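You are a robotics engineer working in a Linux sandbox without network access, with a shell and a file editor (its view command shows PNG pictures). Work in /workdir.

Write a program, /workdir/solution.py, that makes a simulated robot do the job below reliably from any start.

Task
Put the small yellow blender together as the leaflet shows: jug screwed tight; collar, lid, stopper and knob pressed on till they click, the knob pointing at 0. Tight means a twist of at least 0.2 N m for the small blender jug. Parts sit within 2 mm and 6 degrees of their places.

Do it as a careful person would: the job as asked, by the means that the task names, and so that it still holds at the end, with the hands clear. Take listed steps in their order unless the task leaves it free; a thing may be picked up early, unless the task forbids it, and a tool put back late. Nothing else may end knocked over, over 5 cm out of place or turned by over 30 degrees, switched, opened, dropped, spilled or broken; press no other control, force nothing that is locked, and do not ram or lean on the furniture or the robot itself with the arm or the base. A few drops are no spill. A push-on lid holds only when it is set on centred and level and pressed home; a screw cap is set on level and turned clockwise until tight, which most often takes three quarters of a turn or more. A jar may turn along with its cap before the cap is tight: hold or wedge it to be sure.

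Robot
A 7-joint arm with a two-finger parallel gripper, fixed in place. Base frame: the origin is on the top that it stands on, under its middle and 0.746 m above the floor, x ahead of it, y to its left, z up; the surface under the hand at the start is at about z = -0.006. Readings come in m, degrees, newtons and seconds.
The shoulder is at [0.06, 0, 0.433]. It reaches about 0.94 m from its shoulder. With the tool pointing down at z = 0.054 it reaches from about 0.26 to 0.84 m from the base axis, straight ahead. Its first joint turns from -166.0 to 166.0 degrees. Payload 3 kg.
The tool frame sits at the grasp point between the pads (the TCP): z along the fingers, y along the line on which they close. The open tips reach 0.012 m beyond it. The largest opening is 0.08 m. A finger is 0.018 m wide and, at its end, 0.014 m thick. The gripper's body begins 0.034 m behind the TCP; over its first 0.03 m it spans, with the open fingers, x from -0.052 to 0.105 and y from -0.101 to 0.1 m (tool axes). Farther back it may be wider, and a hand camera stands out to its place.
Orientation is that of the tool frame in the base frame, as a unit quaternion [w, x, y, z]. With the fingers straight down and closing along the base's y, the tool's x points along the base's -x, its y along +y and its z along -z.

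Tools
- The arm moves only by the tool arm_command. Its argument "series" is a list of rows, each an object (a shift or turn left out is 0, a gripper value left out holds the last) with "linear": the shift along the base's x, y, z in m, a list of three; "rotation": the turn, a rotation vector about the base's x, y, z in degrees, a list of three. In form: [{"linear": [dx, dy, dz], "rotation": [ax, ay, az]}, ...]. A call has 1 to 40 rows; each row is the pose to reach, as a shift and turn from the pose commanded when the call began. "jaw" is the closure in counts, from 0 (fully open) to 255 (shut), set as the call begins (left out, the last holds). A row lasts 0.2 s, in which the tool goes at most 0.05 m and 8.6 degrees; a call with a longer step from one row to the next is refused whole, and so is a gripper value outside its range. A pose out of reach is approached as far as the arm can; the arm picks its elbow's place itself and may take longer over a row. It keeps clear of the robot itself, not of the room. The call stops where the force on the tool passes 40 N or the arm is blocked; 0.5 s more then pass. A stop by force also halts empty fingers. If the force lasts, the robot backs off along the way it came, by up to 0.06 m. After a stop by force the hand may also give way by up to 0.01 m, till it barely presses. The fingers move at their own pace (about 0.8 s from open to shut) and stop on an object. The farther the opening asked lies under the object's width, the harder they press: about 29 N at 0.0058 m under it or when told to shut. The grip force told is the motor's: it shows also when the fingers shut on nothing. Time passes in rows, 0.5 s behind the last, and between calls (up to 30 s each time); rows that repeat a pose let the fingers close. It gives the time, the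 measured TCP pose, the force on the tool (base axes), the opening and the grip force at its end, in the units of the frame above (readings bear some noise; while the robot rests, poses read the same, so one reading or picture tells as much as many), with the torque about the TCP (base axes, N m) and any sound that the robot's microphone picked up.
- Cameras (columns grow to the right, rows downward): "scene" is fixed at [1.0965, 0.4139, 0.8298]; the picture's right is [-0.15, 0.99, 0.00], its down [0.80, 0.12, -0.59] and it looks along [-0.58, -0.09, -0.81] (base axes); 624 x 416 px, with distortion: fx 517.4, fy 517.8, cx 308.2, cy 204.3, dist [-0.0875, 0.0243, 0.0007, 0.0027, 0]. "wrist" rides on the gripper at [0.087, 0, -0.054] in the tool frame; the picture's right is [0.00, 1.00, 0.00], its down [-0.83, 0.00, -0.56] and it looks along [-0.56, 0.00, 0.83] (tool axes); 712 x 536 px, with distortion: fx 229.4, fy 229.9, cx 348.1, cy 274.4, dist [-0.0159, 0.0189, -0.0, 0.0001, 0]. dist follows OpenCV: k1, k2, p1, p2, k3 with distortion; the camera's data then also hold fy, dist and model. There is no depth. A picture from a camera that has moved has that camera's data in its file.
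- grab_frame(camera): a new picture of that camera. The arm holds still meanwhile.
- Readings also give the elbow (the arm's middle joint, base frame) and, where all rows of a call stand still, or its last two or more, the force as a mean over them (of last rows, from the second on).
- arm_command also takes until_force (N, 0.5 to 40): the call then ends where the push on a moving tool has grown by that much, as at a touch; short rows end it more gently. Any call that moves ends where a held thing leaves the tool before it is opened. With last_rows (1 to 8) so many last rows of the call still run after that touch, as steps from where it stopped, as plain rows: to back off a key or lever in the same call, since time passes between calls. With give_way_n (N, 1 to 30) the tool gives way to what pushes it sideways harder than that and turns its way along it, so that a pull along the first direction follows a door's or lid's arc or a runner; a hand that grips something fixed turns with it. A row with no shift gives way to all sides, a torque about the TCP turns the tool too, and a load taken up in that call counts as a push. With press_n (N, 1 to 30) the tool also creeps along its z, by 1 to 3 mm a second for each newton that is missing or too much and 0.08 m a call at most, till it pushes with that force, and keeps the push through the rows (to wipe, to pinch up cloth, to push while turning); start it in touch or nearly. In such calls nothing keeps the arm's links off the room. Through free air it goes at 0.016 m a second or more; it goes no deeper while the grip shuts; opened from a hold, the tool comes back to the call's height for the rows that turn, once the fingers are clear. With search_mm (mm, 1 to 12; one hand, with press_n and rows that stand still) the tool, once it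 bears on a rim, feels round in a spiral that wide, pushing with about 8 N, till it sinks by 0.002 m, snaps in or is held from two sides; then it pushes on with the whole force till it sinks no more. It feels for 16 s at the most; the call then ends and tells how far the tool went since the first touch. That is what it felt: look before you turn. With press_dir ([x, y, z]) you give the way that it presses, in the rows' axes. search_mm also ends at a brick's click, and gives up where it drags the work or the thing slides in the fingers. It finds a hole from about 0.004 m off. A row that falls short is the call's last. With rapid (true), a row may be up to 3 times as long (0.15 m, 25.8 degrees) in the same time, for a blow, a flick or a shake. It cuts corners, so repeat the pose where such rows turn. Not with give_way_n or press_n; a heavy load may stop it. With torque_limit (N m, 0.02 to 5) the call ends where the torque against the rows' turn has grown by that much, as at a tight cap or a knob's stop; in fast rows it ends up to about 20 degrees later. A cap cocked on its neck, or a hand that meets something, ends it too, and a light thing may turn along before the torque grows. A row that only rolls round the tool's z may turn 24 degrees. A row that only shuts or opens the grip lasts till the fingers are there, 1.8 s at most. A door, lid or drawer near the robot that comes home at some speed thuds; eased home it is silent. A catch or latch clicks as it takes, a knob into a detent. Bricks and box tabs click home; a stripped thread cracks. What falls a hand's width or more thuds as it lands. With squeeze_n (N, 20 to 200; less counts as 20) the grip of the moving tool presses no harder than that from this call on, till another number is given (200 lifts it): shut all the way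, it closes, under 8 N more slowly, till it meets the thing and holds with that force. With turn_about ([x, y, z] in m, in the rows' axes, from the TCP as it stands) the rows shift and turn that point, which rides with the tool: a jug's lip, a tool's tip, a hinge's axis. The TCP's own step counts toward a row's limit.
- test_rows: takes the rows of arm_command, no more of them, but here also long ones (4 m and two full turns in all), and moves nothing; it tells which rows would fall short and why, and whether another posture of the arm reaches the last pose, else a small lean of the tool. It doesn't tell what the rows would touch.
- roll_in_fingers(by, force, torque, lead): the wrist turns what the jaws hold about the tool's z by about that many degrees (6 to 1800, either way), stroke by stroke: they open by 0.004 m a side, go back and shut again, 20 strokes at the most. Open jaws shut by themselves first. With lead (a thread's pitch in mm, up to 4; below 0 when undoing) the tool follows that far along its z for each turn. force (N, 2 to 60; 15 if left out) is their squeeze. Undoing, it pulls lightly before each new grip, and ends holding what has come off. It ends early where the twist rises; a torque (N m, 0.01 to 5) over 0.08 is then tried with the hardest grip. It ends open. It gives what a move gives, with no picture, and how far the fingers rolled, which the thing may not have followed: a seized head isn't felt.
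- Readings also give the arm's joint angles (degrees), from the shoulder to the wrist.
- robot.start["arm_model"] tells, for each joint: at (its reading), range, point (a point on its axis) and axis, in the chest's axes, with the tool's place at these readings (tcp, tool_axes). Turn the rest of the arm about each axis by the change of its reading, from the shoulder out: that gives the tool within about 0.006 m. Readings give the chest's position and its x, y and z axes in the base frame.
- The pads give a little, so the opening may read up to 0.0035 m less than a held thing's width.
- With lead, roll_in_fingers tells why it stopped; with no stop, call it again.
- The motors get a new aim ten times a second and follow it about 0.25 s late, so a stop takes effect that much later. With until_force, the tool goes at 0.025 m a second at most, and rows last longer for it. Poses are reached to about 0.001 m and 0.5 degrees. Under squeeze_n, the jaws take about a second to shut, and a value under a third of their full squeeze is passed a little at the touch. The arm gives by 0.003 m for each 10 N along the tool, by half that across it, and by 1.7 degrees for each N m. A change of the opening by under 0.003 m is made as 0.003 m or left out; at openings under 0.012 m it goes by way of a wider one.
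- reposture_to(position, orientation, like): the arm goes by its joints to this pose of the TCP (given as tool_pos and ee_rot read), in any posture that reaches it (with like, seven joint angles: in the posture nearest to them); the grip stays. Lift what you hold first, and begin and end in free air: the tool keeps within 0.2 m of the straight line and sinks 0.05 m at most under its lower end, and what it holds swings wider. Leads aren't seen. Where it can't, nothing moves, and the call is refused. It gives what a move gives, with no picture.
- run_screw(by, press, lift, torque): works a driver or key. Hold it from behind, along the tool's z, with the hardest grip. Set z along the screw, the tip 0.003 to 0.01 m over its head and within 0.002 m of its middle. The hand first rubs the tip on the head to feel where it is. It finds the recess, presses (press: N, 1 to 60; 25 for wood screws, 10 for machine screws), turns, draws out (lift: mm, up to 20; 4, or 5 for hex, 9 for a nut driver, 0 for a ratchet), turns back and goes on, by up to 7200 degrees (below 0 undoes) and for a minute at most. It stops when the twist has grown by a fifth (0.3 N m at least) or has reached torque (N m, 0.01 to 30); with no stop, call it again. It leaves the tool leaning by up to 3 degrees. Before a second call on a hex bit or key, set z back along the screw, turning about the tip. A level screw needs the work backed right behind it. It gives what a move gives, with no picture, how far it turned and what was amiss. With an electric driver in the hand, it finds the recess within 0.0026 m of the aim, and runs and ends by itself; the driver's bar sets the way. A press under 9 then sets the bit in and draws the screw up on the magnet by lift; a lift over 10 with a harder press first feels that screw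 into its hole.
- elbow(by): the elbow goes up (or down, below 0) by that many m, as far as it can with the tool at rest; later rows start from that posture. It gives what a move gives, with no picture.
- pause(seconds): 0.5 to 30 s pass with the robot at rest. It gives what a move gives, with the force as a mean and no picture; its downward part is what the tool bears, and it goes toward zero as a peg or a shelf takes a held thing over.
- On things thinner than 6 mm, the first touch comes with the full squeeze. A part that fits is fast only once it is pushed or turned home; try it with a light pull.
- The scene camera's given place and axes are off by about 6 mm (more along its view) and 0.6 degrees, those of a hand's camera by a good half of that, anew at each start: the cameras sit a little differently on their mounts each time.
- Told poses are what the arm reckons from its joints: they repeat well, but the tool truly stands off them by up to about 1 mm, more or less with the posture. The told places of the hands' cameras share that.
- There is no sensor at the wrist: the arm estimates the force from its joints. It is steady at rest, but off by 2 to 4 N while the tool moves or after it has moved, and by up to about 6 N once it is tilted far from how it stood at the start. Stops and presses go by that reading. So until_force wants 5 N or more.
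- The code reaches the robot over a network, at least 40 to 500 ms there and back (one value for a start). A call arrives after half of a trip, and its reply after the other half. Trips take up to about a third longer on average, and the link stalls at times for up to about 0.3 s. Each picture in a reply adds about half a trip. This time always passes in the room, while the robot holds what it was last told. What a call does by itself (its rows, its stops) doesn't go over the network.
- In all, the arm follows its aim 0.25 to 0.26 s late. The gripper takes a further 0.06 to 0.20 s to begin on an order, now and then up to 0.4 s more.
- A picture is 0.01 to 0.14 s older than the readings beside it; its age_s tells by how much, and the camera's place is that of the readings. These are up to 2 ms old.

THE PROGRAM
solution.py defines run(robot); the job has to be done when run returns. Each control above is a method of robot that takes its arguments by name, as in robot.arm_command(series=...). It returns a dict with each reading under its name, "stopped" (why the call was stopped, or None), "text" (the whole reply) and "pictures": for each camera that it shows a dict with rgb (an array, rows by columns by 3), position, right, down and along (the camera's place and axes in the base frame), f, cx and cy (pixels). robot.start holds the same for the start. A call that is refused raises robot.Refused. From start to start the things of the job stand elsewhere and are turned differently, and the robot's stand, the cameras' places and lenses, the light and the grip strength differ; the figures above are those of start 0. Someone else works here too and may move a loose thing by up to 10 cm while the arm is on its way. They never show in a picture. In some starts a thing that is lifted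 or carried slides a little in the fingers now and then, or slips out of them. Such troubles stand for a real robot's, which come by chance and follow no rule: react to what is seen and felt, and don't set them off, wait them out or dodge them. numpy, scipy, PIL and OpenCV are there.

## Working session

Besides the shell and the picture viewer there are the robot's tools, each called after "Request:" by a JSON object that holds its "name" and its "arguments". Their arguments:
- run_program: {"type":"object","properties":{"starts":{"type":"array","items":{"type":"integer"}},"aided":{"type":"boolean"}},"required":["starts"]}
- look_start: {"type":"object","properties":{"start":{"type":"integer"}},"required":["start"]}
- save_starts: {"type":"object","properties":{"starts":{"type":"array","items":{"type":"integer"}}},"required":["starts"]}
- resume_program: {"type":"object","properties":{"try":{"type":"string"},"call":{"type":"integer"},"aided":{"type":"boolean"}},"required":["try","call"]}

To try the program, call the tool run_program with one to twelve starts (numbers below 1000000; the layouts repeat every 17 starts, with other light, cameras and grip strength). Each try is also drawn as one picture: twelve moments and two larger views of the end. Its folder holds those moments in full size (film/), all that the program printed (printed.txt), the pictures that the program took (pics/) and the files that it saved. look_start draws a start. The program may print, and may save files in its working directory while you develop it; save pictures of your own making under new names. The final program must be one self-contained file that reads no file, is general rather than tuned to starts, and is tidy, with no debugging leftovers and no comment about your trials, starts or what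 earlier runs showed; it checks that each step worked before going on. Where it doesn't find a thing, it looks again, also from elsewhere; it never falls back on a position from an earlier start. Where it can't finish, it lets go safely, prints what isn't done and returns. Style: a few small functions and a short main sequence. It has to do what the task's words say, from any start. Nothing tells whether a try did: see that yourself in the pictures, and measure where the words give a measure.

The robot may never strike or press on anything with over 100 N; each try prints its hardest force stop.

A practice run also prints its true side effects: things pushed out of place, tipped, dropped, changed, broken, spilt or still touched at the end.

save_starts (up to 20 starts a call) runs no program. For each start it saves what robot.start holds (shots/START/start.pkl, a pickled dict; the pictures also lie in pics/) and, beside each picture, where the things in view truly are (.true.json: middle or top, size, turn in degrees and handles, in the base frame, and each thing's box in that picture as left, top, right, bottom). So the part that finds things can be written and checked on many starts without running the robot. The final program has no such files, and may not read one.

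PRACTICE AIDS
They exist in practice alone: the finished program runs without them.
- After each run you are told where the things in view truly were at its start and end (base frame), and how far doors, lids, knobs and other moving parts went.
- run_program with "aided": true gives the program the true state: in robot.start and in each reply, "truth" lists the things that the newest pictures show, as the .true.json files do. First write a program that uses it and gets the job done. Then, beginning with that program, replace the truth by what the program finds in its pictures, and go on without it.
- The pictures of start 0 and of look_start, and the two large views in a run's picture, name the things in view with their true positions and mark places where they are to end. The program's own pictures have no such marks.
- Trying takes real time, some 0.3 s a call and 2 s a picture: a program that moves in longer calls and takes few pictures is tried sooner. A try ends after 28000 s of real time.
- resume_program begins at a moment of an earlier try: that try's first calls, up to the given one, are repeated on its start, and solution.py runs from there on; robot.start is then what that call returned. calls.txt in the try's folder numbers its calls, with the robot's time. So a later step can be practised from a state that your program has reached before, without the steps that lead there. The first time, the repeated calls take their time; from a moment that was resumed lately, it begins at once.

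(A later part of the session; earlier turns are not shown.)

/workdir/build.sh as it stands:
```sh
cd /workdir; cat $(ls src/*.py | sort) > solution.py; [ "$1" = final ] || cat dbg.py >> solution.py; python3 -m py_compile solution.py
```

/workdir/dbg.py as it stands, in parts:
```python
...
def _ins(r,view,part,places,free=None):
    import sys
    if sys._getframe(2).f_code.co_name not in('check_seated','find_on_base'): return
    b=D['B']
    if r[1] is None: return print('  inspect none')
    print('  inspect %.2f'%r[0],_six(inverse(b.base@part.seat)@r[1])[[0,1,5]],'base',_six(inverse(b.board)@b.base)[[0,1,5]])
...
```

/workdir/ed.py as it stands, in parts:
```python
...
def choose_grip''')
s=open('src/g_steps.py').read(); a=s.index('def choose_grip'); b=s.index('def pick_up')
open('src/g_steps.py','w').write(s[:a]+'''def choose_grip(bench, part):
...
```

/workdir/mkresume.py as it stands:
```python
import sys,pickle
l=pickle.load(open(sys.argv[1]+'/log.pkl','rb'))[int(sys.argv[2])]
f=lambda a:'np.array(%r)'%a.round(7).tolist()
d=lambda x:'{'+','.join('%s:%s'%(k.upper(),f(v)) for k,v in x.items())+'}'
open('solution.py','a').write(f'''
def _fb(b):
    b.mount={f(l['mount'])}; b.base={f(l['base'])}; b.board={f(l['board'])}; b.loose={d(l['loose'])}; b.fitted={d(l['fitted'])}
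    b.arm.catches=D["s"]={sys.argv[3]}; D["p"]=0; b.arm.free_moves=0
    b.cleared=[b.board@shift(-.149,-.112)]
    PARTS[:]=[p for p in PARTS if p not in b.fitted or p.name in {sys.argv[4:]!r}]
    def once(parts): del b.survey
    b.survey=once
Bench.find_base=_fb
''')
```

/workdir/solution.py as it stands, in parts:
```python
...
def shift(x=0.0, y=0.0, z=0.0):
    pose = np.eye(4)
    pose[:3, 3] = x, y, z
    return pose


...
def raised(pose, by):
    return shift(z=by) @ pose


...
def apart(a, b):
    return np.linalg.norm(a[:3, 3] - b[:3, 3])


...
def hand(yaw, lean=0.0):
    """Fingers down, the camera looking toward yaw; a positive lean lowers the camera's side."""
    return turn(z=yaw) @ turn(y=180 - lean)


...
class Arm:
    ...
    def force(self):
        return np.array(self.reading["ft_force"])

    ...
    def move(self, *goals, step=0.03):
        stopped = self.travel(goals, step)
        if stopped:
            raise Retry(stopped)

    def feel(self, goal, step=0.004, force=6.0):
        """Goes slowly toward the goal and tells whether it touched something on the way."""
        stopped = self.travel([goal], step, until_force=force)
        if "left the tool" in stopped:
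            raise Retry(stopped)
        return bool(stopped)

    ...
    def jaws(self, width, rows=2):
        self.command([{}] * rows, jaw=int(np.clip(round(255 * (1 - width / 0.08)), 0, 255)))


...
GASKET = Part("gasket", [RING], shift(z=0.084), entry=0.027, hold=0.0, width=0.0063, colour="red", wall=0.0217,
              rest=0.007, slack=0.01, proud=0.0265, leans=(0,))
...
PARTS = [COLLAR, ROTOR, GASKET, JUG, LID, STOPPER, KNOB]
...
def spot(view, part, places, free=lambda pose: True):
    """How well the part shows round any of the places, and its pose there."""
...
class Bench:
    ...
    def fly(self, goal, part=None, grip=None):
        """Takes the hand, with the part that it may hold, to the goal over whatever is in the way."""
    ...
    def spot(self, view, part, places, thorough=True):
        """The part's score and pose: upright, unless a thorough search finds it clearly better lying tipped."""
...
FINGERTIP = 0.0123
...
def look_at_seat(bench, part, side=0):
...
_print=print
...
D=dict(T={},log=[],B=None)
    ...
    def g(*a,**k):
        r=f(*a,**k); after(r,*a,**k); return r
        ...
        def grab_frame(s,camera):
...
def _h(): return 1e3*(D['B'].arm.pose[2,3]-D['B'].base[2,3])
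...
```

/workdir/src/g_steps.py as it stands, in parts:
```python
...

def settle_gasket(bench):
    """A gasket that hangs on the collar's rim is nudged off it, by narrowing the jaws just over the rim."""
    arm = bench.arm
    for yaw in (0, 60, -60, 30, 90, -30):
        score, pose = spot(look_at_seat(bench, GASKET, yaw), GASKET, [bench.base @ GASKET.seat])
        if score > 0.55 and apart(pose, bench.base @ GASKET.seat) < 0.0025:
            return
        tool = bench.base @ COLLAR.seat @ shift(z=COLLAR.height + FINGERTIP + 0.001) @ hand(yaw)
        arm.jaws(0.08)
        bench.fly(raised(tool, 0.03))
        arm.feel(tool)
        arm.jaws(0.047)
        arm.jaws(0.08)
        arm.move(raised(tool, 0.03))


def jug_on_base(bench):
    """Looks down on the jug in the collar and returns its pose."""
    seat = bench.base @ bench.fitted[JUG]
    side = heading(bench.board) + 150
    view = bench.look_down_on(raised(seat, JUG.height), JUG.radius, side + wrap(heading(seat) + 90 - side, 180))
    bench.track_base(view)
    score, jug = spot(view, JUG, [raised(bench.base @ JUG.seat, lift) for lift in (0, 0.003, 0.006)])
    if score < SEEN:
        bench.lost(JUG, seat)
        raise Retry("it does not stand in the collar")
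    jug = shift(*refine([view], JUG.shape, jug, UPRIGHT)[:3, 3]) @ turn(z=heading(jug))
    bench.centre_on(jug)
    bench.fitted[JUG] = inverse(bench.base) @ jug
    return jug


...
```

Request:
{"name": "resume_program", "arguments": {"try": "064_start123", "call": 90, "aided": true}}

```text
start 123: the program ran to its end; ended at 219 s after 21 calls; force stops 0; side effects: none; picture: runs/066_start123/film.png
truly, at the start (base frame, m): yellow motor base middle [0.46, 0.324, 0.05], turned 42.0 degrees; steel rotor middle [0.33, 0.095, 0.028], turned 42.0 degrees; rubber gasket middle [0.286, 0.218, 0.017], turned 42.0 degrees; screw collar middle [0.404, 0.163, 0.024], turned 54.0 degrees; small blender jug middle [0.567, 0.459, 0.066], turned 62.0 degrees; small jug lid middle [0.69, 0.547, 0.022], turned 42.0 degrees; white stopper middle [0.709, 0.422, 0.02], turned 42.0 degrees; speed knob middle [0.635, 0.354, 0.017], turned 92.0 degrees; small blender leaflet middle [0.178, 0.491, 0.131], turned 25.0 degrees
truly, at the end (base frame, m): yellow motor base middle [0.46, 0.324, 0.05], turned 42.0 degrees; steel rotor middle [0.44, 0.345, 0.101], turned 40.0 degrees; rubber gasket middle [0.441, 0.345, 0.106], turned 46.0 degrees; screw collar middle [0.44, 0.345, 0.096], turned 42.0 degrees; small blender jug middle [0.567, 0.459, 0.066], turned 62.0 degrees; small jug lid middle [0.69, 0.547, 0.022], turned 42.0 degrees; white stopper middle [0.709, 0.422, 0.02], turned 42.0 degrees; speed knob middle [0.635, 0.354, 0.017], turned 92.0 degrees; blue drying board middle [0.474, 0.308, 0.008], turned 42.0 degrees; small blender leaflet middle [0.178, 0.491, 0.131], turned 25.0 degrees
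start [0.095, 0.116] 15 [0.083, 0.119] 41.0 0 [-2.   0.7 -0.9] 0.0124
down [0.095, 0.116] 15 [0.083, 0.119] 41.0 0 [-1.7  0.6  0. ] 0.0204
shut [0.095, 0.116] 15 [0.083, 0.119] 41.0 0 [-1.6  0.4  0.1] 0.0105
30 [0.095, 0.116] 14 [0.083, 0.119] 71.0 0 [-1.2  1.7 -0.5] 0.0105
60 [0.095, 0.116] 14 [0.083, 0.119] 101.0 0 [-1.9  0.6 -1.3] 0.0105
90 [0.095, 0.116] 14 [0.083, 0.119] 130.0 0 [-1.5  2.6 -0.7] 0.0105
0 [0.095, 0.116] 14 [0.083, 0.119] 40.0 0 [-3.1  1.7 -1.5] 0.0105
open [0.095, 0.116] 14 [0.083, 0.119] 40.0 0 [-3.   1.7 -1.5] 0.0206
catches 1 pops 0
```

```bash
cd /workdir && bash build.sh; python3 mkresume.py runs/064_start123 22 1 gasket; cat >> solution.py <<'E'
PARTS[3:]=[]
def fit(b,p):
    A=b.arm
    def s(tag):
        b.robot.grab_frame(camera='wrist'); g=D['T']['gasket']; r=D['T']['rotor']; _print(tag,g['foot_top_z'],g['centre'][:2],g['tilt'],r['tilt'],A.force,A.opening,'tip %.1f'%(_h()-12.3))
    tool=b.base@shift(z=.103+FINGERTIP)@hand(48)
    A.jaws(.07); b.fly(raised(tool,.03)); A.feel(tool)
    for w in (.047,.044,.041,.037): A.jaws(w); s(w)
    A.jaws(.07); s('open'); A.move(raised(tool,.02)); A.jaws(.017)
    for z in (0,-.003,-.006,-.009):
        A.feel(raised(tool,z),.001,10); s(z)
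    A.move(raised(tool,.02)); s('up')
E
```

```text
(no output)
```

Request:
{"name": "resume_program", "arguments": {"try": "064_start123", "call": 90, "aided": true}}

```text
start 123: the program ran to its end; ended at 228 s after 29 calls; force stops 0; side effects: none; picture: runs/067_start123/film.png
truly, at the start (base frame, m): yellow motor base middle [0.46, 0.324, 0.05], turned 42.0 degrees; steel rotor middle [0.33, 0.095, 0.028], turned 42.0 degrees; rubber gasket middle [0.286, 0.218, 0.017], turned 42.0 degrees; screw collar middle [0.404, 0.163, 0.024], turned 54.0 degrees; small blender jug middle [0.567, 0.459, 0.066], turned 62.0 degrees; small jug lid middle [0.69, 0.547, 0.022], turned 42.0 degrees; white stopper middle [0.709, 0.422, 0.02], turned 42.0 degrees; speed knob middle [0.635, 0.354, 0.017], turned 92.0 degrees; small blender leaflet middle [0.178, 0.491, 0.131], turned 25.0 degrees
truly, at the end (base frame, m): yellow motor base middle [0.46, 0.324, 0.05], turned 42.0 degrees; steel rotor middle [0.44, 0.346, 0.101], turned 41.0 degrees; rubber gasket middle [0.439, 0.345, 0.103], turned 46.0 degrees; screw collar middle [0.44, 0.345, 0.096], turned 42.0 degrees; small blender jug middle [0.567, 0.459, 0.066], turned 62.0 degrees; small jug lid middle [0.69, 0.547, 0.022], turned 42.0 degrees; white stopper middle [0.709, 0.422, 0.02], turned 42.0 degrees; speed knob middle [0.635, 0.354, 0.017], turned 92.0 degrees; blue drying board middle [0.474, 0.308, 0.008], turned 42.0 degrees; small blender leaflet middle [0.178, 0.491, 0.131], turned 25.0 degrees
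0.047 [0.095, 0.116] [0.441, 0.344] 15 0 [0.4 1.3 1.6] 0.0473 tip 103.1
0.044 [0.095, 0.116] [0.44, 0.344] 15 0 [0.3 1.5 1.6] 0.0445 tip 103.2
0.041 [0.094, 0.116] [0.439, 0.345] 15 0 [1.2 1.3 1.8] 0.0418 tip 103.6
0.037 [0.094, 0.116] [0.439, 0.345] 15 0 [1.3 0.7 3.3] 0.0374 tip 103.7
open [0.094, 0.115] [0.439, 0.345] 15 0 [-1.2  1.2 -0.2] 0.0703 tip 103.2
0 [0.094, 0.115] [0.439, 0.345] 15 0 [-0.9  0.3  0.8] 0.0174 tip 103.7
-0.003 [0.095, 0.114] [0.439, 0.345] 13 0 [-1.3 -0.8  6. ] 0.0172 tip 102.3
-0.006 [0.096, 0.111] [0.439, 0.345] 10 0 [0.6 1.9 6.9] 0.0176 tip 99.9
-0.009 [0.096, 0.11] [0.439, 0.345] 8 0 [-0.4  1.2 10.6] 0.0174 tip 98.5
up [0.096, 0.109] [0.439, 0.345] 8 0 [-1.9  2.  -0.1] 0.0174 tip 122.9
catches 1 pops 0
```

```bash
cd /workdir && bash build.sh; python3 mkresume.py runs/064_start123 22 1 gasket; cat >> solution.py <<'E'
PARTS[3:]=[]
def fit(b,p):
    A=b.arm
    def s(tag):
        b.robot.grab_frame(camera='wrist'); g=D['T']['gasket']; r=D['T']['rotor']; _print(tag,g['foot_top_z'],g['centre'][:2],g['tilt'],g['yaw'],r['tilt'],A.force[2],'tip %.1f'%(_h()-12.3))
    A.jaws(.018)
    for yaw in (138,48,3,93,138):
        tool=b.base@shift(z=.103+FINGERTIP)@hand(yaw)
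        b.fly(raised(tool,.02))
        for z in (-.008,-.017):
            A.feel(raised(tool,z),.001,12); s(yaw)
        A.move(raised(tool,.02))
    s('up'); look_at_seat(b,p); look_at_seat(b,p,150)
E
```

```text
(no output)
```

Request:
{"name": "resume_program", "arguments": {"try": "064_start123", "call": 90, "aided": true}}

```text
start 123: the program ran to its end; ended at 280 s after 40 calls; force stops 0; side effects: none; picture: runs/068_start123/film.png
truly, at the start (base frame, m): yellow motor base middle [0.46, 0.324, 0.05], turned 42.0 degrees; steel rotor middle [0.33, 0.095, 0.028], turned 42.0 degrees; rubber gasket middle [0.286, 0.218, 0.017], turned 42.0 degrees; screw collar middle [0.404, 0.163, 0.024], turned 54.0 degrees; small blender jug middle [0.567, 0.459, 0.066], turned 62.0 degrees; small jug lid middle [0.69, 0.547, 0.022], turned 42.0 degrees; white stopper middle [0.709, 0.422, 0.02], turned 42.0 degrees; speed knob middle [0.635, 0.354, 0.017], turned 92.0 degrees; small blender leaflet middle [0.178, 0.491, 0.131], turned 25.0 degrees
truly, at the end (base frame, m): yellow motor base middle [0.46, 0.324, 0.05], turned 42.0 degrees; steel rotor middle [0.44, 0.346, 0.101], turned 41.0 degrees; rubber gasket middle [0.441, 0.346, 0.099], turned 45.0 degrees; screw collar middle [0.44, 0.345, 0.096], turned 42.0 degrees; small blender jug middle [0.568, 0.459, 0.066], turned 62.0 degrees; small jug lid middle [0.69, 0.547, 0.022], turned 42.0 degrees; white stopper middle [0.709, 0.422, 0.02], turned 42.0 degrees; speed knob middle [0.635, 0.354, 0.017], turned 92.0 degrees; blue drying board middle [0.474, 0.308, 0.008], turned 42.0 degrees; small blender leaflet middle [0.178, 0.491, 0.131], turned 25.0 degrees
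138 [0.095, 0.115] [0.441, 0.345] 14 45.0 0 1.0 tip 100.1
138 [0.095, 0.115] [0.441, 0.345] 14 45.0 0 0.9 tip 100.1
48 [0.096, 0.114] [0.441, 0.345] 12 45.0 0 1.4 tip 102.1
48 [0.096, 0.113] [0.441, 0.345] 11 45.0 0 1.7 tip 101.0
3 [0.097, 0.112] [0.441, 0.345] 10 45.0 0 9.1 tip 99.1
3 [0.097, 0.101] [0.441, 0.346] 0 45.0 0 16.9 tip 91.2
93 [0.097, 0.101] [0.441, 0.346] 0 45.0 0 6.4 tip 95.6
93 [0.097, 0.101] [0.441, 0.346] 0 45.0 0 2.7 tip 95.7
138 [0.097, 0.101] [0.441, 0.346] 0 45.0 0 2.0 tip 95.3
138 [0.097, 0.101] [0.441, 0.346] 0 45.0 0 1.5 tip 95.1
up [0.097, 0.101] [0.441, 0.346] 0 45.0 0 0.0 tip 122.8
catches 1 pops 0
```

```bash
cd /workdir && cat > e1.py <<'E'
s=open('src/g_steps.py').read()
a=s.index('def settle_gasket'); b=s.index('def jug_on_base')
s=s[:a]+'''def settle_gasket(bench):
    """A gasket that has caught in the collar is pushed down, with a finger on either side of the spindle."""
    arm = bench.arm
    for yaw in (0, 90, 45, 135) * 2:
        score, pose = spot(look_at_seat(bench, GASKET, yaw), GASKET, [bench.base @ GASKET.seat])
        if score > 0.58 and apart(pose, bench.base @ GASKET.seat) < 0.0025:
            return
        tool = bench.base @ GASKET.seat @ shift(z=0.006 + FINGERTIP) @ hand(yaw)
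        arm.jaws(0.017)
        bench.fly(raised(tool, 0.03))
        arm.feel(tool, 0.001, 14)
        arm.move(raised(tool, 0.03))


'''+s[b:]
open('src/g_steps.py','w').write(s)
E
python3 e1.py; sed -i "s/('check_seated','find_on_base')/('check_seated','find_on_base','settle_gasket','<genexpr>')/" dbg.py; bash build.sh; python3 mkresume.py runs/064_start123 22 1 gasket; echo "PARTS[4:]=[]" >> solution.py
```

```text
(no output)
```

Request:
{"name": "resume_program", "arguments": {"try": "064_start123", "call": 90}}

```text
start 123: the program ran to its end; ended at 468 s after 116 calls; force stops 0; side effects: none; picture: runs/069_start123/film.png
truly, at the start (base frame, m): yellow motor base middle [0.46, 0.324, 0.05], turned 42.0 degrees; steel rotor middle [0.33, 0.095, 0.028], turned 42.0 degrees; rubber gasket middle [0.286, 0.218, 0.017], turned 42.0 degrees; screw collar middle [0.404, 0.163, 0.024], turned 54.0 degrees; small blender jug middle [0.567, 0.459, 0.066], turned 62.0 degrees; small jug lid middle [0.69, 0.547, 0.022], turned 42.0 degrees; white stopper middle [0.709, 0.422, 0.02], turned 42.0 degrees; speed knob middle [0.635, 0.354, 0.017], turned 92.0 degrees; small blender leaflet middle [0.178, 0.491, 0.131], turned 25.0 degrees
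truly, at the end (base frame, m): yellow motor base middle [0.459, 0.323, 0.05], turned 41.0 degrees; steel rotor middle [0.439, 0.345, 0.102], turned 37.0 degrees; rubber gasket middle [0.439, 0.345, 0.096], turned -121.0 degrees; screw collar middle [0.44, 0.345, 0.097], turned 39.0 degrees; small blender jug middle [0.424, 0.331, 0.155], turned 42.0 degrees; small jug lid middle [0.69, 0.547, 0.022], turned 42.0 degrees; white stopper middle [0.709, 0.422, 0.02], turned 42.0 degrees; speed knob middle [0.635, 0.354, 0.017], turned 92.0 degrees; blue drying board middle [0.474, 0.308, 0.008], turned 42.0 degrees; small blender leaflet middle [0.178, 0.491, 0.131], turned 25.0 degrees
catches 0 pops 1
```

```bash
cd /workdir && cut -c1-120 runs/069*/debug.txt | sed 's/  */ /g; s/base \[.*//' | tr '\n' ';'
```

```text
 inspect 0.34 [ 5.34 -1.42 5.05] ; touch h 114.3 short 12.0 [0.39 0.3 ]; far touch stopped in row 26: the force on the tool changed by as much as was asked; the commanded pose now lies on th; inspect 0.52 [-0.67 -1.44 0.31] ; touch h 109.5 short 7.2 [0.7 0.64]; inspect 0.47 [-0.07 0.09 -0.59] ; inspect 0.44 [ 1.32 0.23 -0.3 ] ; touch h 108.0 short 5.7 [0.08 0.44]; inspect 0.46 [0.67 0.08 0.96] ; inspect 0.42 [-0.27 0.34 -1.13] ; touch h 107.9 short 5.6 [0.42 0.12]; inspect 0.39 [ 1.64 1.73 -1.55] ; touch h 107.7 short 5.4 [-0.18 -0.35]; inspect 0.45 [ 0.31 -1.1 0.71] ; touch h 107.6 short 5.3 [0.12 0.38]; inspect 0.46 [0.85 0.28 0.29] ; spot [321 #9] jug 0.90 [190.15 4.51 0. ] 0;[339 #10] JUG yaw 4 lean 2 open 0.0042 F 28 dz 0.2; in hand [ 0.15 0.42 -0.12] [-0.15 0.14 0.34] 0.0042 0.81 0.80; heard pop t 357.3 rows 15 ['until_force']; touch h 198.5 short 6.3 [-0.12 -0.37]; jug on ; rim 0.0508 [-0.4, 1.1, 5.9] 199; stroke 306 [ 0.04 0.05 0.04 0.1 0.04 -0.02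 0.13 0.18] [-0.9 2.5 -1.3]; jug on ; rim 0.0514 [-0.2, 1.2, 3.3] 199; stroke 544 [0.5 0.52 0.53 0.5 0.58 0.64 0.63 0.67 0.58 0.68 0.65 0.62 1.03] [-1.9 1.6 5. ]; jug on ; inspect 0.89 [-0.53 4.23 0.02] ;
```

```bash
cd /workdir && wc -l src/*.py && cat build.sh && cat src/g_steps.py
```

```text
   89 src/a_geometry.py
  164 src/b_arm.py
  220 src/c_vision.py
   82 src/d_shapes.py
  126 src/e_find.py
  198 src/f_bench.py
  490 src/g_steps.py
 1369 total
cd /workdir; cat $(ls src/*.py | sort) > solution.py; [ "$1" = final ] || cat dbg.py >> solution.py; python3 -m py_compile solution.py
# ---------------------------------------------------------------- grips

FINGERTIP = 0.0123
FINGER_SIDE = 0.009


def grip_on(part, yaw, lean, side):
    """The tool's pose in the part's frame, with the fingers' lowest corner at the part's holding height."""
    corner = 0.0043 * np.cos(np.radians(lean)) + FINGER_SIDE * abs(np.sin(np.radians(lean)))
    flare = turn(x=2.7 * side * (part is JUG))
    return turn(z=yaw) @ shift(0, side * part.wall, part.hold + corner) @ hand(0, lean) @ flare @ shift(z=-0.008)


def grips_on(part):
    grips = [grip_on(part, yaw, lean, side) for yaw in part.yaws for lean in part.leans
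             for side in ((1, -1) if part.wall else (0,))]
    return [grip for grip in grips if part is not JUG or grip[0, 3] > -0.025]


def strain(bench, tool, points, obstacles, lift, liked_yaw):
    """How awkward it is to bring the hand down to this pose; infinite if it cannot be done."""
    if not (in_reach(tool) and in_reach(raised(tool, lift))):
        return np.inf
    room = obstacles.clearance(with_wrist(tool, points))
    if room < 0.002:
        return np.inf
    failed = sum(apart(tool, other) < 0.02 and angle_between(tool, other) < 40 for other in bench.barred)
    upright = tool @ hand(0)
    return (max(0.012 - room, 0) / 0.002 + tilt(upright) / 8 + abs(wrap(heading(upright) - liked_yaw)) / 90
            + 3 * failed)


def plan(bench, part):
    """The grip, and the part's pose on the base, that suit both taking it and setting it on."""
    obstacles, points = bench.obstacles(but=part), hand_points(part.width + part.slack)
    seats = [part.seat @ turn(z=yaw + part.winding) for yaw in np.arange(0, 360, part.period)]
    yaw, choice, least = heading(bench.board), None, np.inf
    for grip in grips_on(part) if tilt(bench.loose[part]) < 30 else []:
        taking = strain(bench, bench.loose[part] @ grip, points, obstacles, part.approach, yaw)
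        for seat in seats if taking < least else []:
            setting = strain(bench, bench.base @ seat @ grip, PALM, obstacles, part.entry + 0.02,
                             yaw + 170 * (part is JUG))
            if taking + setting < least:
                choice, least = (grip, seat), taking + setting
    return choice


# ---------------------------------------------------------------- steps

LEAD = 0.004   # of the jug's thread
TIGHT = 0.7    # N m as read, which leaves room for the reading's error


def hook_in(lid):
    """The tool's pose with its far finger in the lid's hole, leaning no more than the reach demands."""
    tip = shift(*lid[:3, 3]) @ turn(z=bearing(lid)) @ shift(-0.008, 0, 0.019)
    hooks = [tip @ turn(y=-lean) @ hand(90) @ shift(0, 0.04, -FINGERTIP) for lean in range(11)]
    return next((hook for hook in hooks if in_reach(hook)), hooks[-1])


def draw_lid_nearer(bench):
    """Hooks one finger into the lid's hole and slides it toward the robot."""
    arm, lid = bench.arm, bench.loose[LID]
    way = max(np.hypot(*(lid[:3, 3] - SHOULDER)[:2]) - 0.77, 0.03)
    lids = [shift(*length * inward(lid)) @ lid for length in [*np.linspace(0, way + 0.005, 8), way]]
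    hooks = [hook_in(pose) for pose in lids]
    if stretch(hooks[0]) > WRIST_REACH[1] + 0.015:
        raise GiveUp("the lid lies out of reach")
    arm.jaws(0.08)
    bench.fly(raised(hooks[0], 0.035))
    if bench.look().support(LID.shape[:1], lid) < 0.1:
        raise Retry("it has been moved")
    if arm.feel(hooks[0], 0.002) or arm.travel(hooks[1:-1], 0.004, until_force=12):
        raise Retry("the finger met something")
    arm.move(hooks[-1], raised(hooks[-1], 0.035), step=0.01)
    bench.loose[LID] = lids[-1]


def handholds(part, pose, floor):
    """Ways to take the part and turn it toward upright: the tool's pose before and after, and the grip."""
    if tilt(pose) < 30:
        return [(pose @ grip, pose @ grip, grip) for grip in grips_on(part)]
    if part is JUG:
        top_of_mouth = shift(-JUG.wall, 0, JUG.hold + 0.01)
        pinch = shift(*pose[:3, 3]) @ turn(z=direction(pose[:3, 2])) @ turn(y=tilt(pose)) @ top_of_mouth
        hanging = pinch @ turn(y=-25) @ inverse(top_of_mouth)
        return [(hanging @ grip, grip, grip) for grip in (grip_on(JUG, 90, 0, 1), grip_on(JUG, -90, 0, -1))]
    x, y, z = apply(pose, [0, 0, part.waist])
    yaws = [direction(pose[:3, 2])] if tilt(pose) < 170 else direction(pose[:3, 0]) + np.arange(45, 360, 90)
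    swing = min(tilt(pose), 68)
    pairs = [[shift(x, y, max(z, floor + 0.0135)) @ hand(yaw + flip, lean) @ shift(z=-0.004) for lean in leans]
             for yaw in yaws for flip, leans in ((0, (23 - swing, 23)), (180, (23, 23 - swing)))]
    return [(taking, turned, inverse(pose) @ taking) for taking, turned in pairs]


def way_aside(bench, part, width):
    """The tool's poses to take the part and to put it down on a place that has been cleared, and the grip."""
    pose, obstacles, ways = bench.loose[part], bench.obstacles(but=part), []

    def ease(tool, *load):
        wrist_room = min(obstacles.clearance(apply(tool, [[0, 0, -0.2]])), 0.2)
        outward, sideways, _ = tool[:3, 2] @ turn(z=bearing(tool))[:3, :3]
        return (40 * wrist_room - 12 * np.hypot(max(outward, 0), sideways) - 10 * max(stretch(tool), 0.55)
                - strain(bench, tool, np.vstack([hand_points(width), *load]), obstacles, 0.05, bearing(tool) + 45))
    for taking, turned, grip in handholds(part, pose, bench.board[2, 3]):
        load = apply(inverse(grip), part.bulk[0])
        lowest = apply(turned, np.vstack([load, hand_points(width)]))[:, 2].min()
        centred = shift(*-apply(turned, load).mean(0)[:2], -lowest) @ turned
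        settings = [place @ turn(z=spin) @ centred
                    for place in bench.cleared or [bench.under(pose)] for spin in range(0, 360, 30)]
        ways += [(ease(taking) + ease(setting, load), (taking, setting, grip)) for setting in settings]
    score, way = best(ways)
    if np.isinf(score):
        raise GiveUp(f"the {part.name} cannot be reached")
    return way


def set_aside(bench, part):
    """Puts right a part that lies tipped, or where no grip that suits its seat can get at it."""
    arm, tipped = bench.arm, tilt(bench.loose[part]) > 30
    width = 0.036 if part.wall else min(2 * part.radius + 0.016, 0.08) if tipped else part.width + part.slack
    taking, setting, grip = way_aside(bench, part, width)
    arm.jaws(width)
    bench.fly(taking @ shift(z=-0.05))
    reach_down(bench, taking)
    take_hold(arm, part)
    with carrying(bench, part, grip):
        bench.fly(raised(setting, 0.03), part, grip)
        arm.feel(raised(setting, -0.006 * (part is JUG)), 0.003)
    bench.loose[part] = setting @ inverse(grip)
    arm.jaws(width)
    arm.move(raised(arm.aim, 0.05), step=0.01)


def look_at_seat(bench, part, side=0):
    if part is KNOB:
        bench.fly(bench.base @ shift(side / 6000, -0.11, 0.12) @ hand(90, 15))
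        view = bench.look()
    else:
        top = raised(bench.base @ part.seat, part.height)
        view = bench.look_down_on(top, max(part.radius, 0.03), heading(bench.board) + side, 0.13)
    bench.track_base(view)
    return view


def check_seated(bench, part):
    """Looks, if need be from several sides, whether the part is in its seat, and returns its pose there."""
    for side in (0, 180, -90):
        view = look_at_seat(bench, part, side)
        score, pose = spot(view, part, [bench.base @ part.seat])
        if score > 0.3 and apart(pose, bench.base @ part.seat) < 0.012:
            if part in (JUG, LID, STOPPER):
                bench.centre_on(pose)
            return pose
    bench.lost(part, bench.base)
    raise Retry("it is not in its seat")


def find_on_base(bench, part):
    """Looks for a part that is not on the board: it may have slipped onto its seat, or into it."""
    view, seat = look_at_seat(bench, part), bench.base @ part.seat
    score, pose = best(spot(view, part, [raised(seat, lift)]) for lift in np.linspace(0, part.entry, 4))
    if score < SEEN:
        raise GiveUp(f"the {part.name} is not to be seen")
    if apart(pose, seat) < 0.008 and apart(at_height(pose, seat[2, 3]), seat) < 0.003:
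        bench.fitted[part] = part.seat
        bench.loose.pop(part, None)
        raise Retry("it has slipped into its seat")
    bench.loose[part] = pose
    return view


def choose_grip(bench, part):
    """Finds the part and a way to take it. One that lies tipped or out of reach is first put right."""
    yaw = heading(bench.board)
    if part in bench.loose and (choice := plan(bench, part)):
        yaw = heading(bench.loose[part] @ choice[0] @ hand(0))
    for _ in range(5):
        view = bench.locate(part, yaw) or find_on_base(bench, part)
        if choice := plan(bench, part):
            return view, *choice
        if part is LID:
            draw_lid_nearer(bench)
        else:
            set_aside(bench, part)
    raise GiveUp(f"the {part.name} cannot be taken as it lies")


def pick_up(bench, part):
    arm = bench.arm
    from_above, grip, seat = choose_grip(bench, part)
    arm.jaws(part.width + part.slack)
    bench.fly(raised(bench.loose[part] @ grip, part.approach))
    close = bench.look()
    pose = refine([from_above, close], part.shape, bench.loose[part], STANDING)
    if close.support(part.shape[:1], pose) < 0.2:
        raise Retry("it has been moved")
    bench.loose[part] = pose
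    arm.move(raised(pose @ grip, part.approach - 0.01))
    reach_down(bench, pose @ grip)
    take_hold(arm, part)
    grip = inverse(pose) @ arm.pose
    if not holds(arm, part):
        arm.jaws(part.width + part.slack)
        del bench.loose[part]
        raise Retry("the fingers did not get it")
    if not part.rest and apart(pose, bench.under(pose)) < 0.005:
        bench.cleared.append(bench.under(pose))
    return grip, seat


def reach_down(bench, tool):
    arm = bench.arm
    if arm.feel(tool):
        if apart(arm.pose, tool) > 0.002:
            bench.barred.append(tool)
            raise Retry("the hand met something")
        arm.move(raised(arm.aim, 0.0005))


def take_hold(arm, part):
    """Shuts the jaws; on the soft lid only as far as it takes."""
    for width in (0.033, 0.0295) if part is LID else [0]:
        arm.jaws(width)
        if arm.reading["grip_force"] > 3.5:
            return


def holds(arm, part):
    return arm.gripping and part.width - (0.016 if part is LID else 0.008) < arm.opening < part.width + 0.004


def grip_as_seen(bench, part, grip):
    """The grip as the hand camera shows it, for a part may have slid or turned between the fingers."""
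    view, arm = bench.look(), bench.arm
    if not holds(arm, part):
        raise Retry("it slipped out of the fingers")
    return inverse(pose_in_hand(view, part, arm.pose, grip, arm.held_width)) @ arm.pose


def lower(arm, part, tool, search):
    """Lowers the held part until it rests, and tells whether that is in its seat."""
    landing = raised(tool, part.proud)
    touched = (arm.feel(raised(tool, part.entry + 0.004), 0.005, 8) or arm.feel(raised(landing, 0.003), 0.0012, 5)
               or arm.feel(raised(landing, -0.005), 0.0006, 5))
    if search and arm.pose[2, 3] > landing[2, 3] + 0.002:
        arm.press(8, search_mm=3)
    return touched and arm.pose[2, 3] < landing[2, 3] + 0.002


def set_on(bench, part, grip, seat):
    """Carries the part over its seat and sets it in. Feeling round on the jug would lever the collar off."""
    arm, goal = bench.arm, bench.base @ seat
    for attempt in range(3):
        bench.fly(raised(goal @ grip, part.entry + 0.025), part, grip)
        search = part is KNOB or attempt > 0 and part in (COLLAR, ROTOR)
        if lower(arm, part, goal @ grip_as_seen(bench, part, grip), search):
            return
        if part in (LID, STOPPER):
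            goal = goal @ turn(z=10)
    raise Retry("it did not go into its seat")


def let_go(arm, part):
    arm.jaws(max(arm.opening, part.width) + (0.006 if part in (ROTOR, GASKET) else 0.014))
    arm.move(raised(arm.aim, part.approach), step=0.01)


def put_back(bench, part, grip):
    arm, tool = bench.arm, bench.loose[part] @ grip
    try:
        bench.fly(raised(tool, 0.03), part, grip)
    finally:
        if arm.gripping:
            arm.feel(at_height(arm.aim, tool[2, 3] - 0.003), 0.003)
            let_go(arm, part)


@contextmanager
def carrying(bench, part, grip):
    """Lifts the part. If the steps within fail, it is put back, or is looked for where the hand lost it."""
    arm = bench.arm
    try:
        arm.move(raised(arm.aim, 0.02), step=0.007)
        yield
    except Retry:
        if arm.gripping:
            put_back(bench, part, grip)
        else:
            bench.lost(part, arm.pose @ inverse(grip))
        raise


def bring(bench, part):
    grip, seat = pick_up(bench, part)
    with carrying(bench, part, grip):
        set_on(bench, part, grip, seat)
    bench.fitted[part], bench.wound = seat, 0.0
    del bench.loose[part]
    let_go(bench.arm, part)


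def press_on_top(bench, part):
    """Presses on the part with the fingertips until it clicks."""
    arm = bench.arm
    top = apply(bench.base @ part.seat, [0, 0, part.height + FINGERTIP])
    tool = shift(*top) @ hand(heading(arm.aim @ hand(0)))
    arm.jaws(part.push)
    bench.fly(raised(tool, 0.02))
    arm.feel(shift(*-0.007 * plumb(tool)) @ tool)
    free_force = arm.force
    arm.feel(shift(*0.004 * plumb(tool)) @ tool, 0.0008, 5)
    arm.press_till_click(free_force)
    arm.move(raised(arm.aim, 0.025), step=0.01)


def grip_at(bench, part, tool):
    """Takes hold of a part in its seat, and returns the force as read before the fingers shut."""
    arm = bench.arm
    arm.jaws(part.width + part.slack)
    bench.fly(raised(tool, part.approach))
    arm.feel(tool)
    free_force = arm.force
    take_hold(arm, part)
    return free_force


def lift_and_press(bench, part, yaw):
    """Lifts the part a little, so that an open catch at or under it is freed, and presses it home anew."""
    arm = bench.arm
    tool = bench.base @ part.seat @ shift(z=0.001) @ grip_on(part, yaw, 0, 0)
    grip_at(bench, part, tool)
    arm.travel([raised(tool, 0.006), raised(tool, 0.004)], 0.001)
    arm.clicked = False
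    arm.press_till_click(arm.force)
    let_go(arm, part)


def press_home(bench, part):
    """Presses until the part's catch and all those under it, which may pop open meanwhile, have been heard to take."""
    arm, due = bench.arm, sum(other.push is not None for other in bench.fitted)
    if not arm.clicked:
        press_on_top(bench, part)
    for yaw in (0, 60, -30, 30, 90, -60, 0, 45):
        if arm.catches < due:
            check_seated(bench, part)
            lift_and_press(bench, part, yaw)
    if arm.catches < due:
        raise GiveUp(f"a catch at or under the {part.name} does not click")


def settle_gasket(bench):
    """A gasket that has caught in the collar is pushed down, with a finger on either side of the spindle."""
    arm = bench.arm
    for yaw in (0, 90, 45, 135) * 2:
        score, pose = spot(look_at_seat(bench, GASKET, yaw), GASKET, [bench.base @ GASKET.seat])
        if score > 0.58 and apart(pose, bench.base @ GASKET.seat) < 0.0025:
            return
        tool = bench.base @ GASKET.seat @ shift(z=0.006 + FINGERTIP) @ hand(yaw)
        arm.jaws(0.017)
        bench.fly(raised(tool, 0.03))
        arm.feel(tool, 0.001, 14)
        arm.move(raised(tool, 0.03))


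def jug_on_base(bench):
    """Looks down on the jug in the collar and returns its pose."""
    seat = bench.base @ bench.fitted[JUG]
    side = heading(bench.board) + 150
    view = bench.look_down_on(raised(seat, JUG.height), JUG.radius, side + wrap(heading(seat) + 90 - side, 180))
    bench.track_base(view)
    score, jug = spot(view, JUG, [raised(bench.base @ JUG.seat, lift) for lift in (0, 0.003, 0.006)])
    if score < SEEN:
        bench.lost(JUG, seat)
        raise Retry("it does not stand in the collar")
    jug = shift(*refine([view], JUG.shape, jug, UPRIGHT)[:3, 3]) @ turn(z=heading(jug))
    bench.centre_on(jug)
    bench.fitted[JUG] = inverse(bench.base) @ jug
    return jug


def spread_in_jug(bench, jug):
    """Spreads the fingers in the jug's mouth, with the wrist wound up, and bears down to keep the collar on."""
    arm = bench.arm
    tool = shift(*apply(jug, [0, 0, JUG.height])) @ hand(bearing(jug) + ROLL_RANGE[1] - 3)
    arm.jaws(0.036)
    bench.fly(raised(tool, 0.03))
    if arm.feel(tool):
        raise Retry("the fingers met its rim")
    arm.jaws(0.058, rows=5)
    arm.move(shift(*7 * GIVE * plumb(tool)) @ tool, step=0.001)


def turn_jug(bench):
    """One clockwise stroke, in small steps near the thread's end. Tells whether the jug got tight."""
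    arm, end = bench.arm, max(JUG.winding + 12, bench.wound + 20)
    while bench.wound < end and (roll := wrist_roll(arm.pose)) > ROLL_RANGE[0] + 8:
        angle = np.clip(JUG.winding - 20 - bench.wound, 2, roll - ROLL_RANGE[0] - 5)
        arm.travel([raised(arm.aim, -LEAD * angle / 360) @ turn(z=angle)], 0.01, **{"torque_limit": 0.5} if angle > 2 else {})
        bench.wound += roll - wrist_roll(arm.pose)
        if arm.reading["torque"][2] > TIGHT:
            return True
    return False


def screw_tight(bench):
    """Screws the jug down until the twist is high enough or the motor base turns along."""
    arm = bench.arm
    jug = jug_on_base(bench)
    for _ in range(6):
        base = bench.base
        spread_in_jug(bench, jug)
        tight = turn_jug(bench)
        arm.jaws(0.036)
        arm.move(raised(arm.aim, 0.03), step=0.01)
        bench.fitted[JUG] = JUG.seat @ turn(z=JUG.winding - bench.wound)
        jug = jug_on_base(bench)
        if tight or wrap(heading(base) - heading(bench.base)) > 3:
            return
    raise GiveUp("the jug does not get tight")


def point_and_press(bench):
    """The knob is fast once it clicks, so it is first turned on its pin until it is seen to point at 0."""
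    arm, obstacles = bench.arm, bench.obstacles()
    grip = min(grips_on(KNOB), key=lambda grip: strain(bench, bench.base @ KNOB.seat @ grip, PALM, obstacles,
                                                       KNOB.approach, heading(bench.base) + 90))
    for _ in range(12):
        knob = raised(check_seated(bench, KNOB), 0.001)
        off = wrap(heading(knob) - heading(bench.base))
        if arm.clicked:
            break
        before, after = (knob @ turn(z=sign * np.clip(off / 2, -12, 12) - off) @ grip for sign in (1, -1))
        free_force = grip_at(bench, KNOB, before)
        arm.move(after)
        if abs(off) < 3:
            arm.press_till_click(free_force)
        let_go(arm, KNOB)
    if not arm.clicked or abs(off) > 6:
        raise GiveUp("the knob has not clicked on with its pointer at 0")


def fit(bench, part):
    arm = bench.arm
    arm.clicked = False
    for _ in range(7):
        try:
            if part is KNOB:
                look_at_seat(bench, part)
            if part not in bench.fitted:
                bring(bench, part)
            if part is GASKET:
                settle_gasket(bench)
            elif part is JUG:
                screw_tight(bench)
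            elif part is KNOB:
                point_and_press(bench)
            elif part.push is not None:
                press_home(bench, part)
            check_seated(bench, part)
            return
        except Retry as trouble:
            print(f"The {part.name}: {trouble}")
            arm.travel([raised(arm.aim, 0.04)], 0.02)
    raise GiveUp(f"the {part.name} would not go on")


def withdraw(bench):
    """Sets down what the hand may still hold and takes the hand clear."""
    arm = bench.arm
    with suppress(Retry):
        if arm.gripping:
            arm.feel(at_height(arm.aim, bench.board[2, 3]))
            arm.jaws(arm.opening + 0.014)
    with suppress(Retry):
        arm.move(at_height(arm.aim, max(arm.aim[2, 3], 0.34)))
        arm.jaws(0.08)


def run(robot):
    bench, left = Bench(robot), list(PARTS)
    try:
        bench.find_base()
        bench.survey(PARTS)
        for part in PARTS:
            fit(bench, part)
            left.remove(part)
    except (GiveUp, Retry) as trouble:
        print(f"Not done: {', '.join(part.name for part in left)} ({trouble})")
    withdraw(bench)
```

```bash
cd /workdir && cat src/a_geometry.py src/b_arm.py && cat mkresume.py sub.py st.py
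```

```text
"""Assembles the small yellow blender: collar, rotor, gasket, jug, lid, stopper, knob.

Poses are 4 x 4 matrices in the robot's base frame, lengths are in metres and angles
in degrees. A part's frame lies on its axis, at its foot.
"""
from contextlib import contextmanager, suppress
from dataclasses import dataclass, replace
from functools import cached_property

import cv2
import numpy as np
from scipy.ndimage import gaussian_filter1d
from scipy.optimize import least_squares
from scipy.spatial.transform import Rotation

MM = 0.001


class Retry(Exception):
    """A step did not work and can be begun anew."""


class GiveUp(Exception):
    """The job cannot go on."""


# ---------------------------------------------------------------- geometry

def shift(x=0.0, y=0.0, z=0.0):
    pose = np.eye(4)
    pose[:3, 3] = x, y, z
    return pose


def turn(x=0.0, y=0.0, z=0.0):
    pose = np.eye(4)
    pose[:3, :3] = cv2.Rodrigues(np.radians([x, y, z]))[0]
    return pose


def inverse(pose):
    return np.linalg.inv(pose)


def apply(pose, points):
    return np.asarray(points) @ pose[:3, :3].T + pose[:3, 3]


def raised(pose, by):
    return shift(z=by) @ pose


def at_height(pose, z):
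    return raised(pose, z - pose[2, 3])


def heading(pose):
    return np.degrees(np.arctan2(pose[1, 0] - pose[0, 1], pose[0, 0] + pose[1, 1]))


def tilt(pose):
    return np.degrees(np.arccos(np.clip(pose[2, 2], -1, 1)))


def direction(vector):
    return np.degrees(np.arctan2(vector[1], vector[0]))


def apart(a, b):
    return np.linalg.norm(a[:3, 3] - b[:3, 3])


def turn_between(a, b):
    return Rotation.from_matrix(b[:3, :3] @ a[:3, :3].T).as_rotvec(degrees=True)


def angle_between(a, b):
    return np.linalg.norm(turn_between(a, b))


def wrap(angle, period=360.0):
    return (angle + period / 2) % period - period / 2


def hand(yaw, lean=0.0):
    """Fingers down, the camera looking toward yaw; a positive lean lowers the camera's side."""
    return turn(z=yaw) @ turn(y=180 - lean)


# ---------------------------------------------------------------- arm

SHOULDER = np.array([0.06, 0.0, 0.433])
ROLL_RANGE = (-112.0, 202.0)
WRIST_REACH = (0.205, 0.713)
GIVE = 0.0003       # m per N along the tool
PAD_GIVE = 0.00008  # m per N of grip force


def bearing(pose):
    return direction(pose[:3, 3] - SHOULDER)


def wrist_roll(tool):
    """The hand's yaw against the arm's plane, counted within the last joint's range."""
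    middle = np.mean(ROLL_RANGE)
    return middle + wrap(heading(tool @ hand(0)) - bearing(tool) - middle)


def stretch(tool):
    """The distance from the shoulder to the wrist."""
    shoulder = apply(inverse(tool @ shift(z=-0.207)), SHOULDER)
    return np.hypot(np.hypot(*shoulder[:2]) - 0.088, shoulder[2])


def in_reach(tool):
    return WRIST_REACH[0] < stretch(tool) < WRIST_REACH[1] and ROLL_RANGE[0] < wrist_roll(tool) < ROLL_RANGE[1]


def inward(pose):
    return -turn(z=bearing(pose))[:3, 0]


def drawn_in(tool):
    return shift(*1.1 * max(stretch(tool) - WRIST_REACH[1], 0) * inward(tool)) @ tool


def plumb(pose):
    """The way to push for a force straight down, given that the arm yields outward under load."""
    return 0.28 * inward(pose) - [0, 0, 0.96]


def between(a, b, step):
    """Poses on the straight way from a to b, turning the way round that the wrist allows."""
    yaws = np.array([wrist_roll(p) + bearing(p) for p in (a, b)])
    leans = np.array([turn_between(hand(0), turn(z=-yaw) @ p) for p, yaw in zip((a, b), yaws)])
    swing = abs(yaws[1] - yaws[0]) + np.linalg.norm(leans[1] - leans[0])
    count = int(max(apart(a, b) / step, swing / 8.0)) + 1
    shares = [np.array([1 - t, t]) for t in np.arange(1, count + 1) / count]
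    return [shift(*(s @ [a[:3, 3], b[:3, 3]])) @ turn(z=s @ yaws) @ turn(*(s @ leans)) @ hand(0) for s in shares]


class Arm:
    """Moves the tool to absolute poses and keeps the latest readings and sounds."""

    def __init__(self, robot):
        self.robot = robot
        self.reading = robot.start
        self.aim = self.pose
        self.free_moves = 2
        self.catches = 0
        self.clicked = False

    @property
    def pose(self):
        pose = shift(*self.reading["tool_pos"])
        pose[:3, :3] = Rotation.from_quat(np.roll(self.reading["ee_rot"], -1)).as_matrix()
        return pose

    @property
    def opening(self):
        return self.reading["opening"]

    @property
    def held_width(self):
        return self.opening + min(PAD_GIVE * self.reading["grip_force"], 0.0017)

    @property
    def gripping(self):
        return self.reading["grip_force"] > 1 and self.opening > 0.002

    @property
    def force(self):
        return np.array(self.reading["ft_force"])

    def command(self, rows, **options):
        """Runs rows and returns why they were stopped, or an empty text."""
        try:
            self.reading = self.robot.arm_command(series=rows, **options)
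        except self.robot.Refused as refusal:
            raise Retry(refusal) from refusal
        heard = str(self.reading.get("heard"))
        self.catches += heard.count("snap") - heard.count("pop")
        self.clicked |= "snap" in heard
        if self.reading["stopped"]:
            self.aim, self.free_moves = self.pose, 0
        elif "press_n" in options:
            self.aim = shift(*GIVE * options["press_n"] * np.array(options["press_dir"])) @ self.pose
            self.free_moves = 0
        return self.reading["stopped"] or ""

    def follow(self, poses, **options):
        rows = [{"linear": (p - self.aim)[:3, 3].tolist(), "rotation": turn_between(self.aim, p).tolist()}
                for p in poses]
        stopped = self.command(rows + rows[-1:], **options)
        if stopped:
            return stopped
        if apart(self.pose, poses[-1]) > 0.015 or angle_between(self.pose, poses[-1]) > 6:
            print('   SHORT', self.reading["text"][:300])
            self.aim, self.free_moves = self.pose, 0
            return "the arm fell short"
        far, self.aim = apart(self.aim, poses[-1]) > 0.012, poses[-1]
        if far:
            self.free_moves += 1
            self.trim_aim(1 / min(self.free_moves, 8))
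        return ""

    def trim_aim(self, share):
        """The commanded pose is not told, so it is averaged from where free moves end."""
        place = self.aim[:3, 3] + share * (self.pose - self.aim)[:3, 3]
        self.aim = turn(*(share * turn_between(self.aim, self.pose))) @ self.aim
        self.aim[:3, 3] = place

    def travel(self, goals, step, **options):
        path = [drawn_in(p) for a, b in zip([self.aim, *goals], goals) for p in between(a, b, step)]
        while path:
            path = between(self.aim, path[0], 0.04) + path[1:]
            count = min([i for i, p in enumerate(path) if angle_between(self.aim, p) > 170] + [39])
            stopped = self.follow(path[:count], **options)
            if stopped:
                return stopped
            path = path[count:]
        return ""

    def move(self, *goals, step=0.03):
        stopped = self.travel(goals, step)
        if stopped:
            raise Retry(stopped)

    def feel(self, goal, step=0.004, force=6.0):
        """Goes slowly toward the goal and tells whether it touched something on the way."""
        stopped = self.travel([goal], step, until_force=force)
        if "left the tool" in stopped:
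            raise Retry(stopped)
        return bool(stopped)

    def press(self, force, aside=(0.0, 0.0), **options):
        self.command([{"linear": [*aside, 0]}] * 5, press_n=force, press_dir=plumb(self.pose).tolist(), **options)

    def press_till_click(self, free_force):
        """Presses down harder and harder, giving way to side forces, and tells whether a catch took."""
        for force in (7, 11, 15, 20, 25, 30, 30):
            if not self.clicked:
                side = (self.force - free_force)[:2]
                self.press(force, 0.25 * MM * side * (np.linalg.norm(side) > 1.5))
        if not self.clicked:
            self.travel([shift(*0.002 * plumb(self.aim)) @ self.aim], 0.0005)
        self.travel([self.pose], 0.002)
        return self.clicked

    def jaws(self, width, rows=2):
        self.command([{}] * rows, jaw=int(np.clip(round(255 * (1 - width / 0.08)), 0, 255)))


import sys,pickle
l=pickle.load(open(sys.argv[1]+'/log.pkl','rb'))[int(sys.argv[2])]
f=lambda a:'np.array(%r)'%a.round(7).tolist()
d=lambda x:'{'+','.join('%s:%s'%(k.upper(),f(v)) for k,v in x.items())+'}'
open('solution.py','a').write(f'''
def _fb(b):
    b.mount={f(l['mount'])}; b.base={f(l['base'])}; b.board={f(l['board'])}; b.loose={d(l['loose'])}; b.fitted={d(l['fitted'])}
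    b.arm.catches=D["s"]={sys.argv[3]}; D["p"]=0; b.arm.free_moves=0
    b.cleared=[b.board@shift(-.149,-.112)]
    PARTS[:]=[p for p in PARTS if p not in b.fitted or p.name in {sys.argv[4:]!r}]
    def once(parts): del b.survey
    b.survey=once
Bench.find_base=_fb
''')
def sub(f,a,b):
    f='src/'+[x for x in sorted(__import__('os').listdir('src')) if x.startswith(f+'_')][0] if len(f)==1 else f
    s=open(f).read(); assert s.count(a)==1,(f,s.count(a),a); open(f,'w').write(s.replace(a,b))
import sys,glob,re
pat,key=sys.argv[1],sys.argv[2]; out={}
for f in sorted(glob.glob(pat+'/debug.txt')):
    part=None
    for l in open(f):
        m=re.match(r'\[.*?\] ([A-Z]+)',l)
        if m: part=m.group(1)
        if re.search(key,l) and (len(sys.argv)<4 or part and part.lower() in sys.argv[3]): out.setdefault(part,[]).append(f.split('start')[1].split('/')[0]+':'+re.sub(r'\s+',' ',re.sub(key,'',l)).replace('[ ','[').replace(' ]',']').replace('TRUE','T'))
for k,v in out.items(): print(k,*v,sep='\n ')
```

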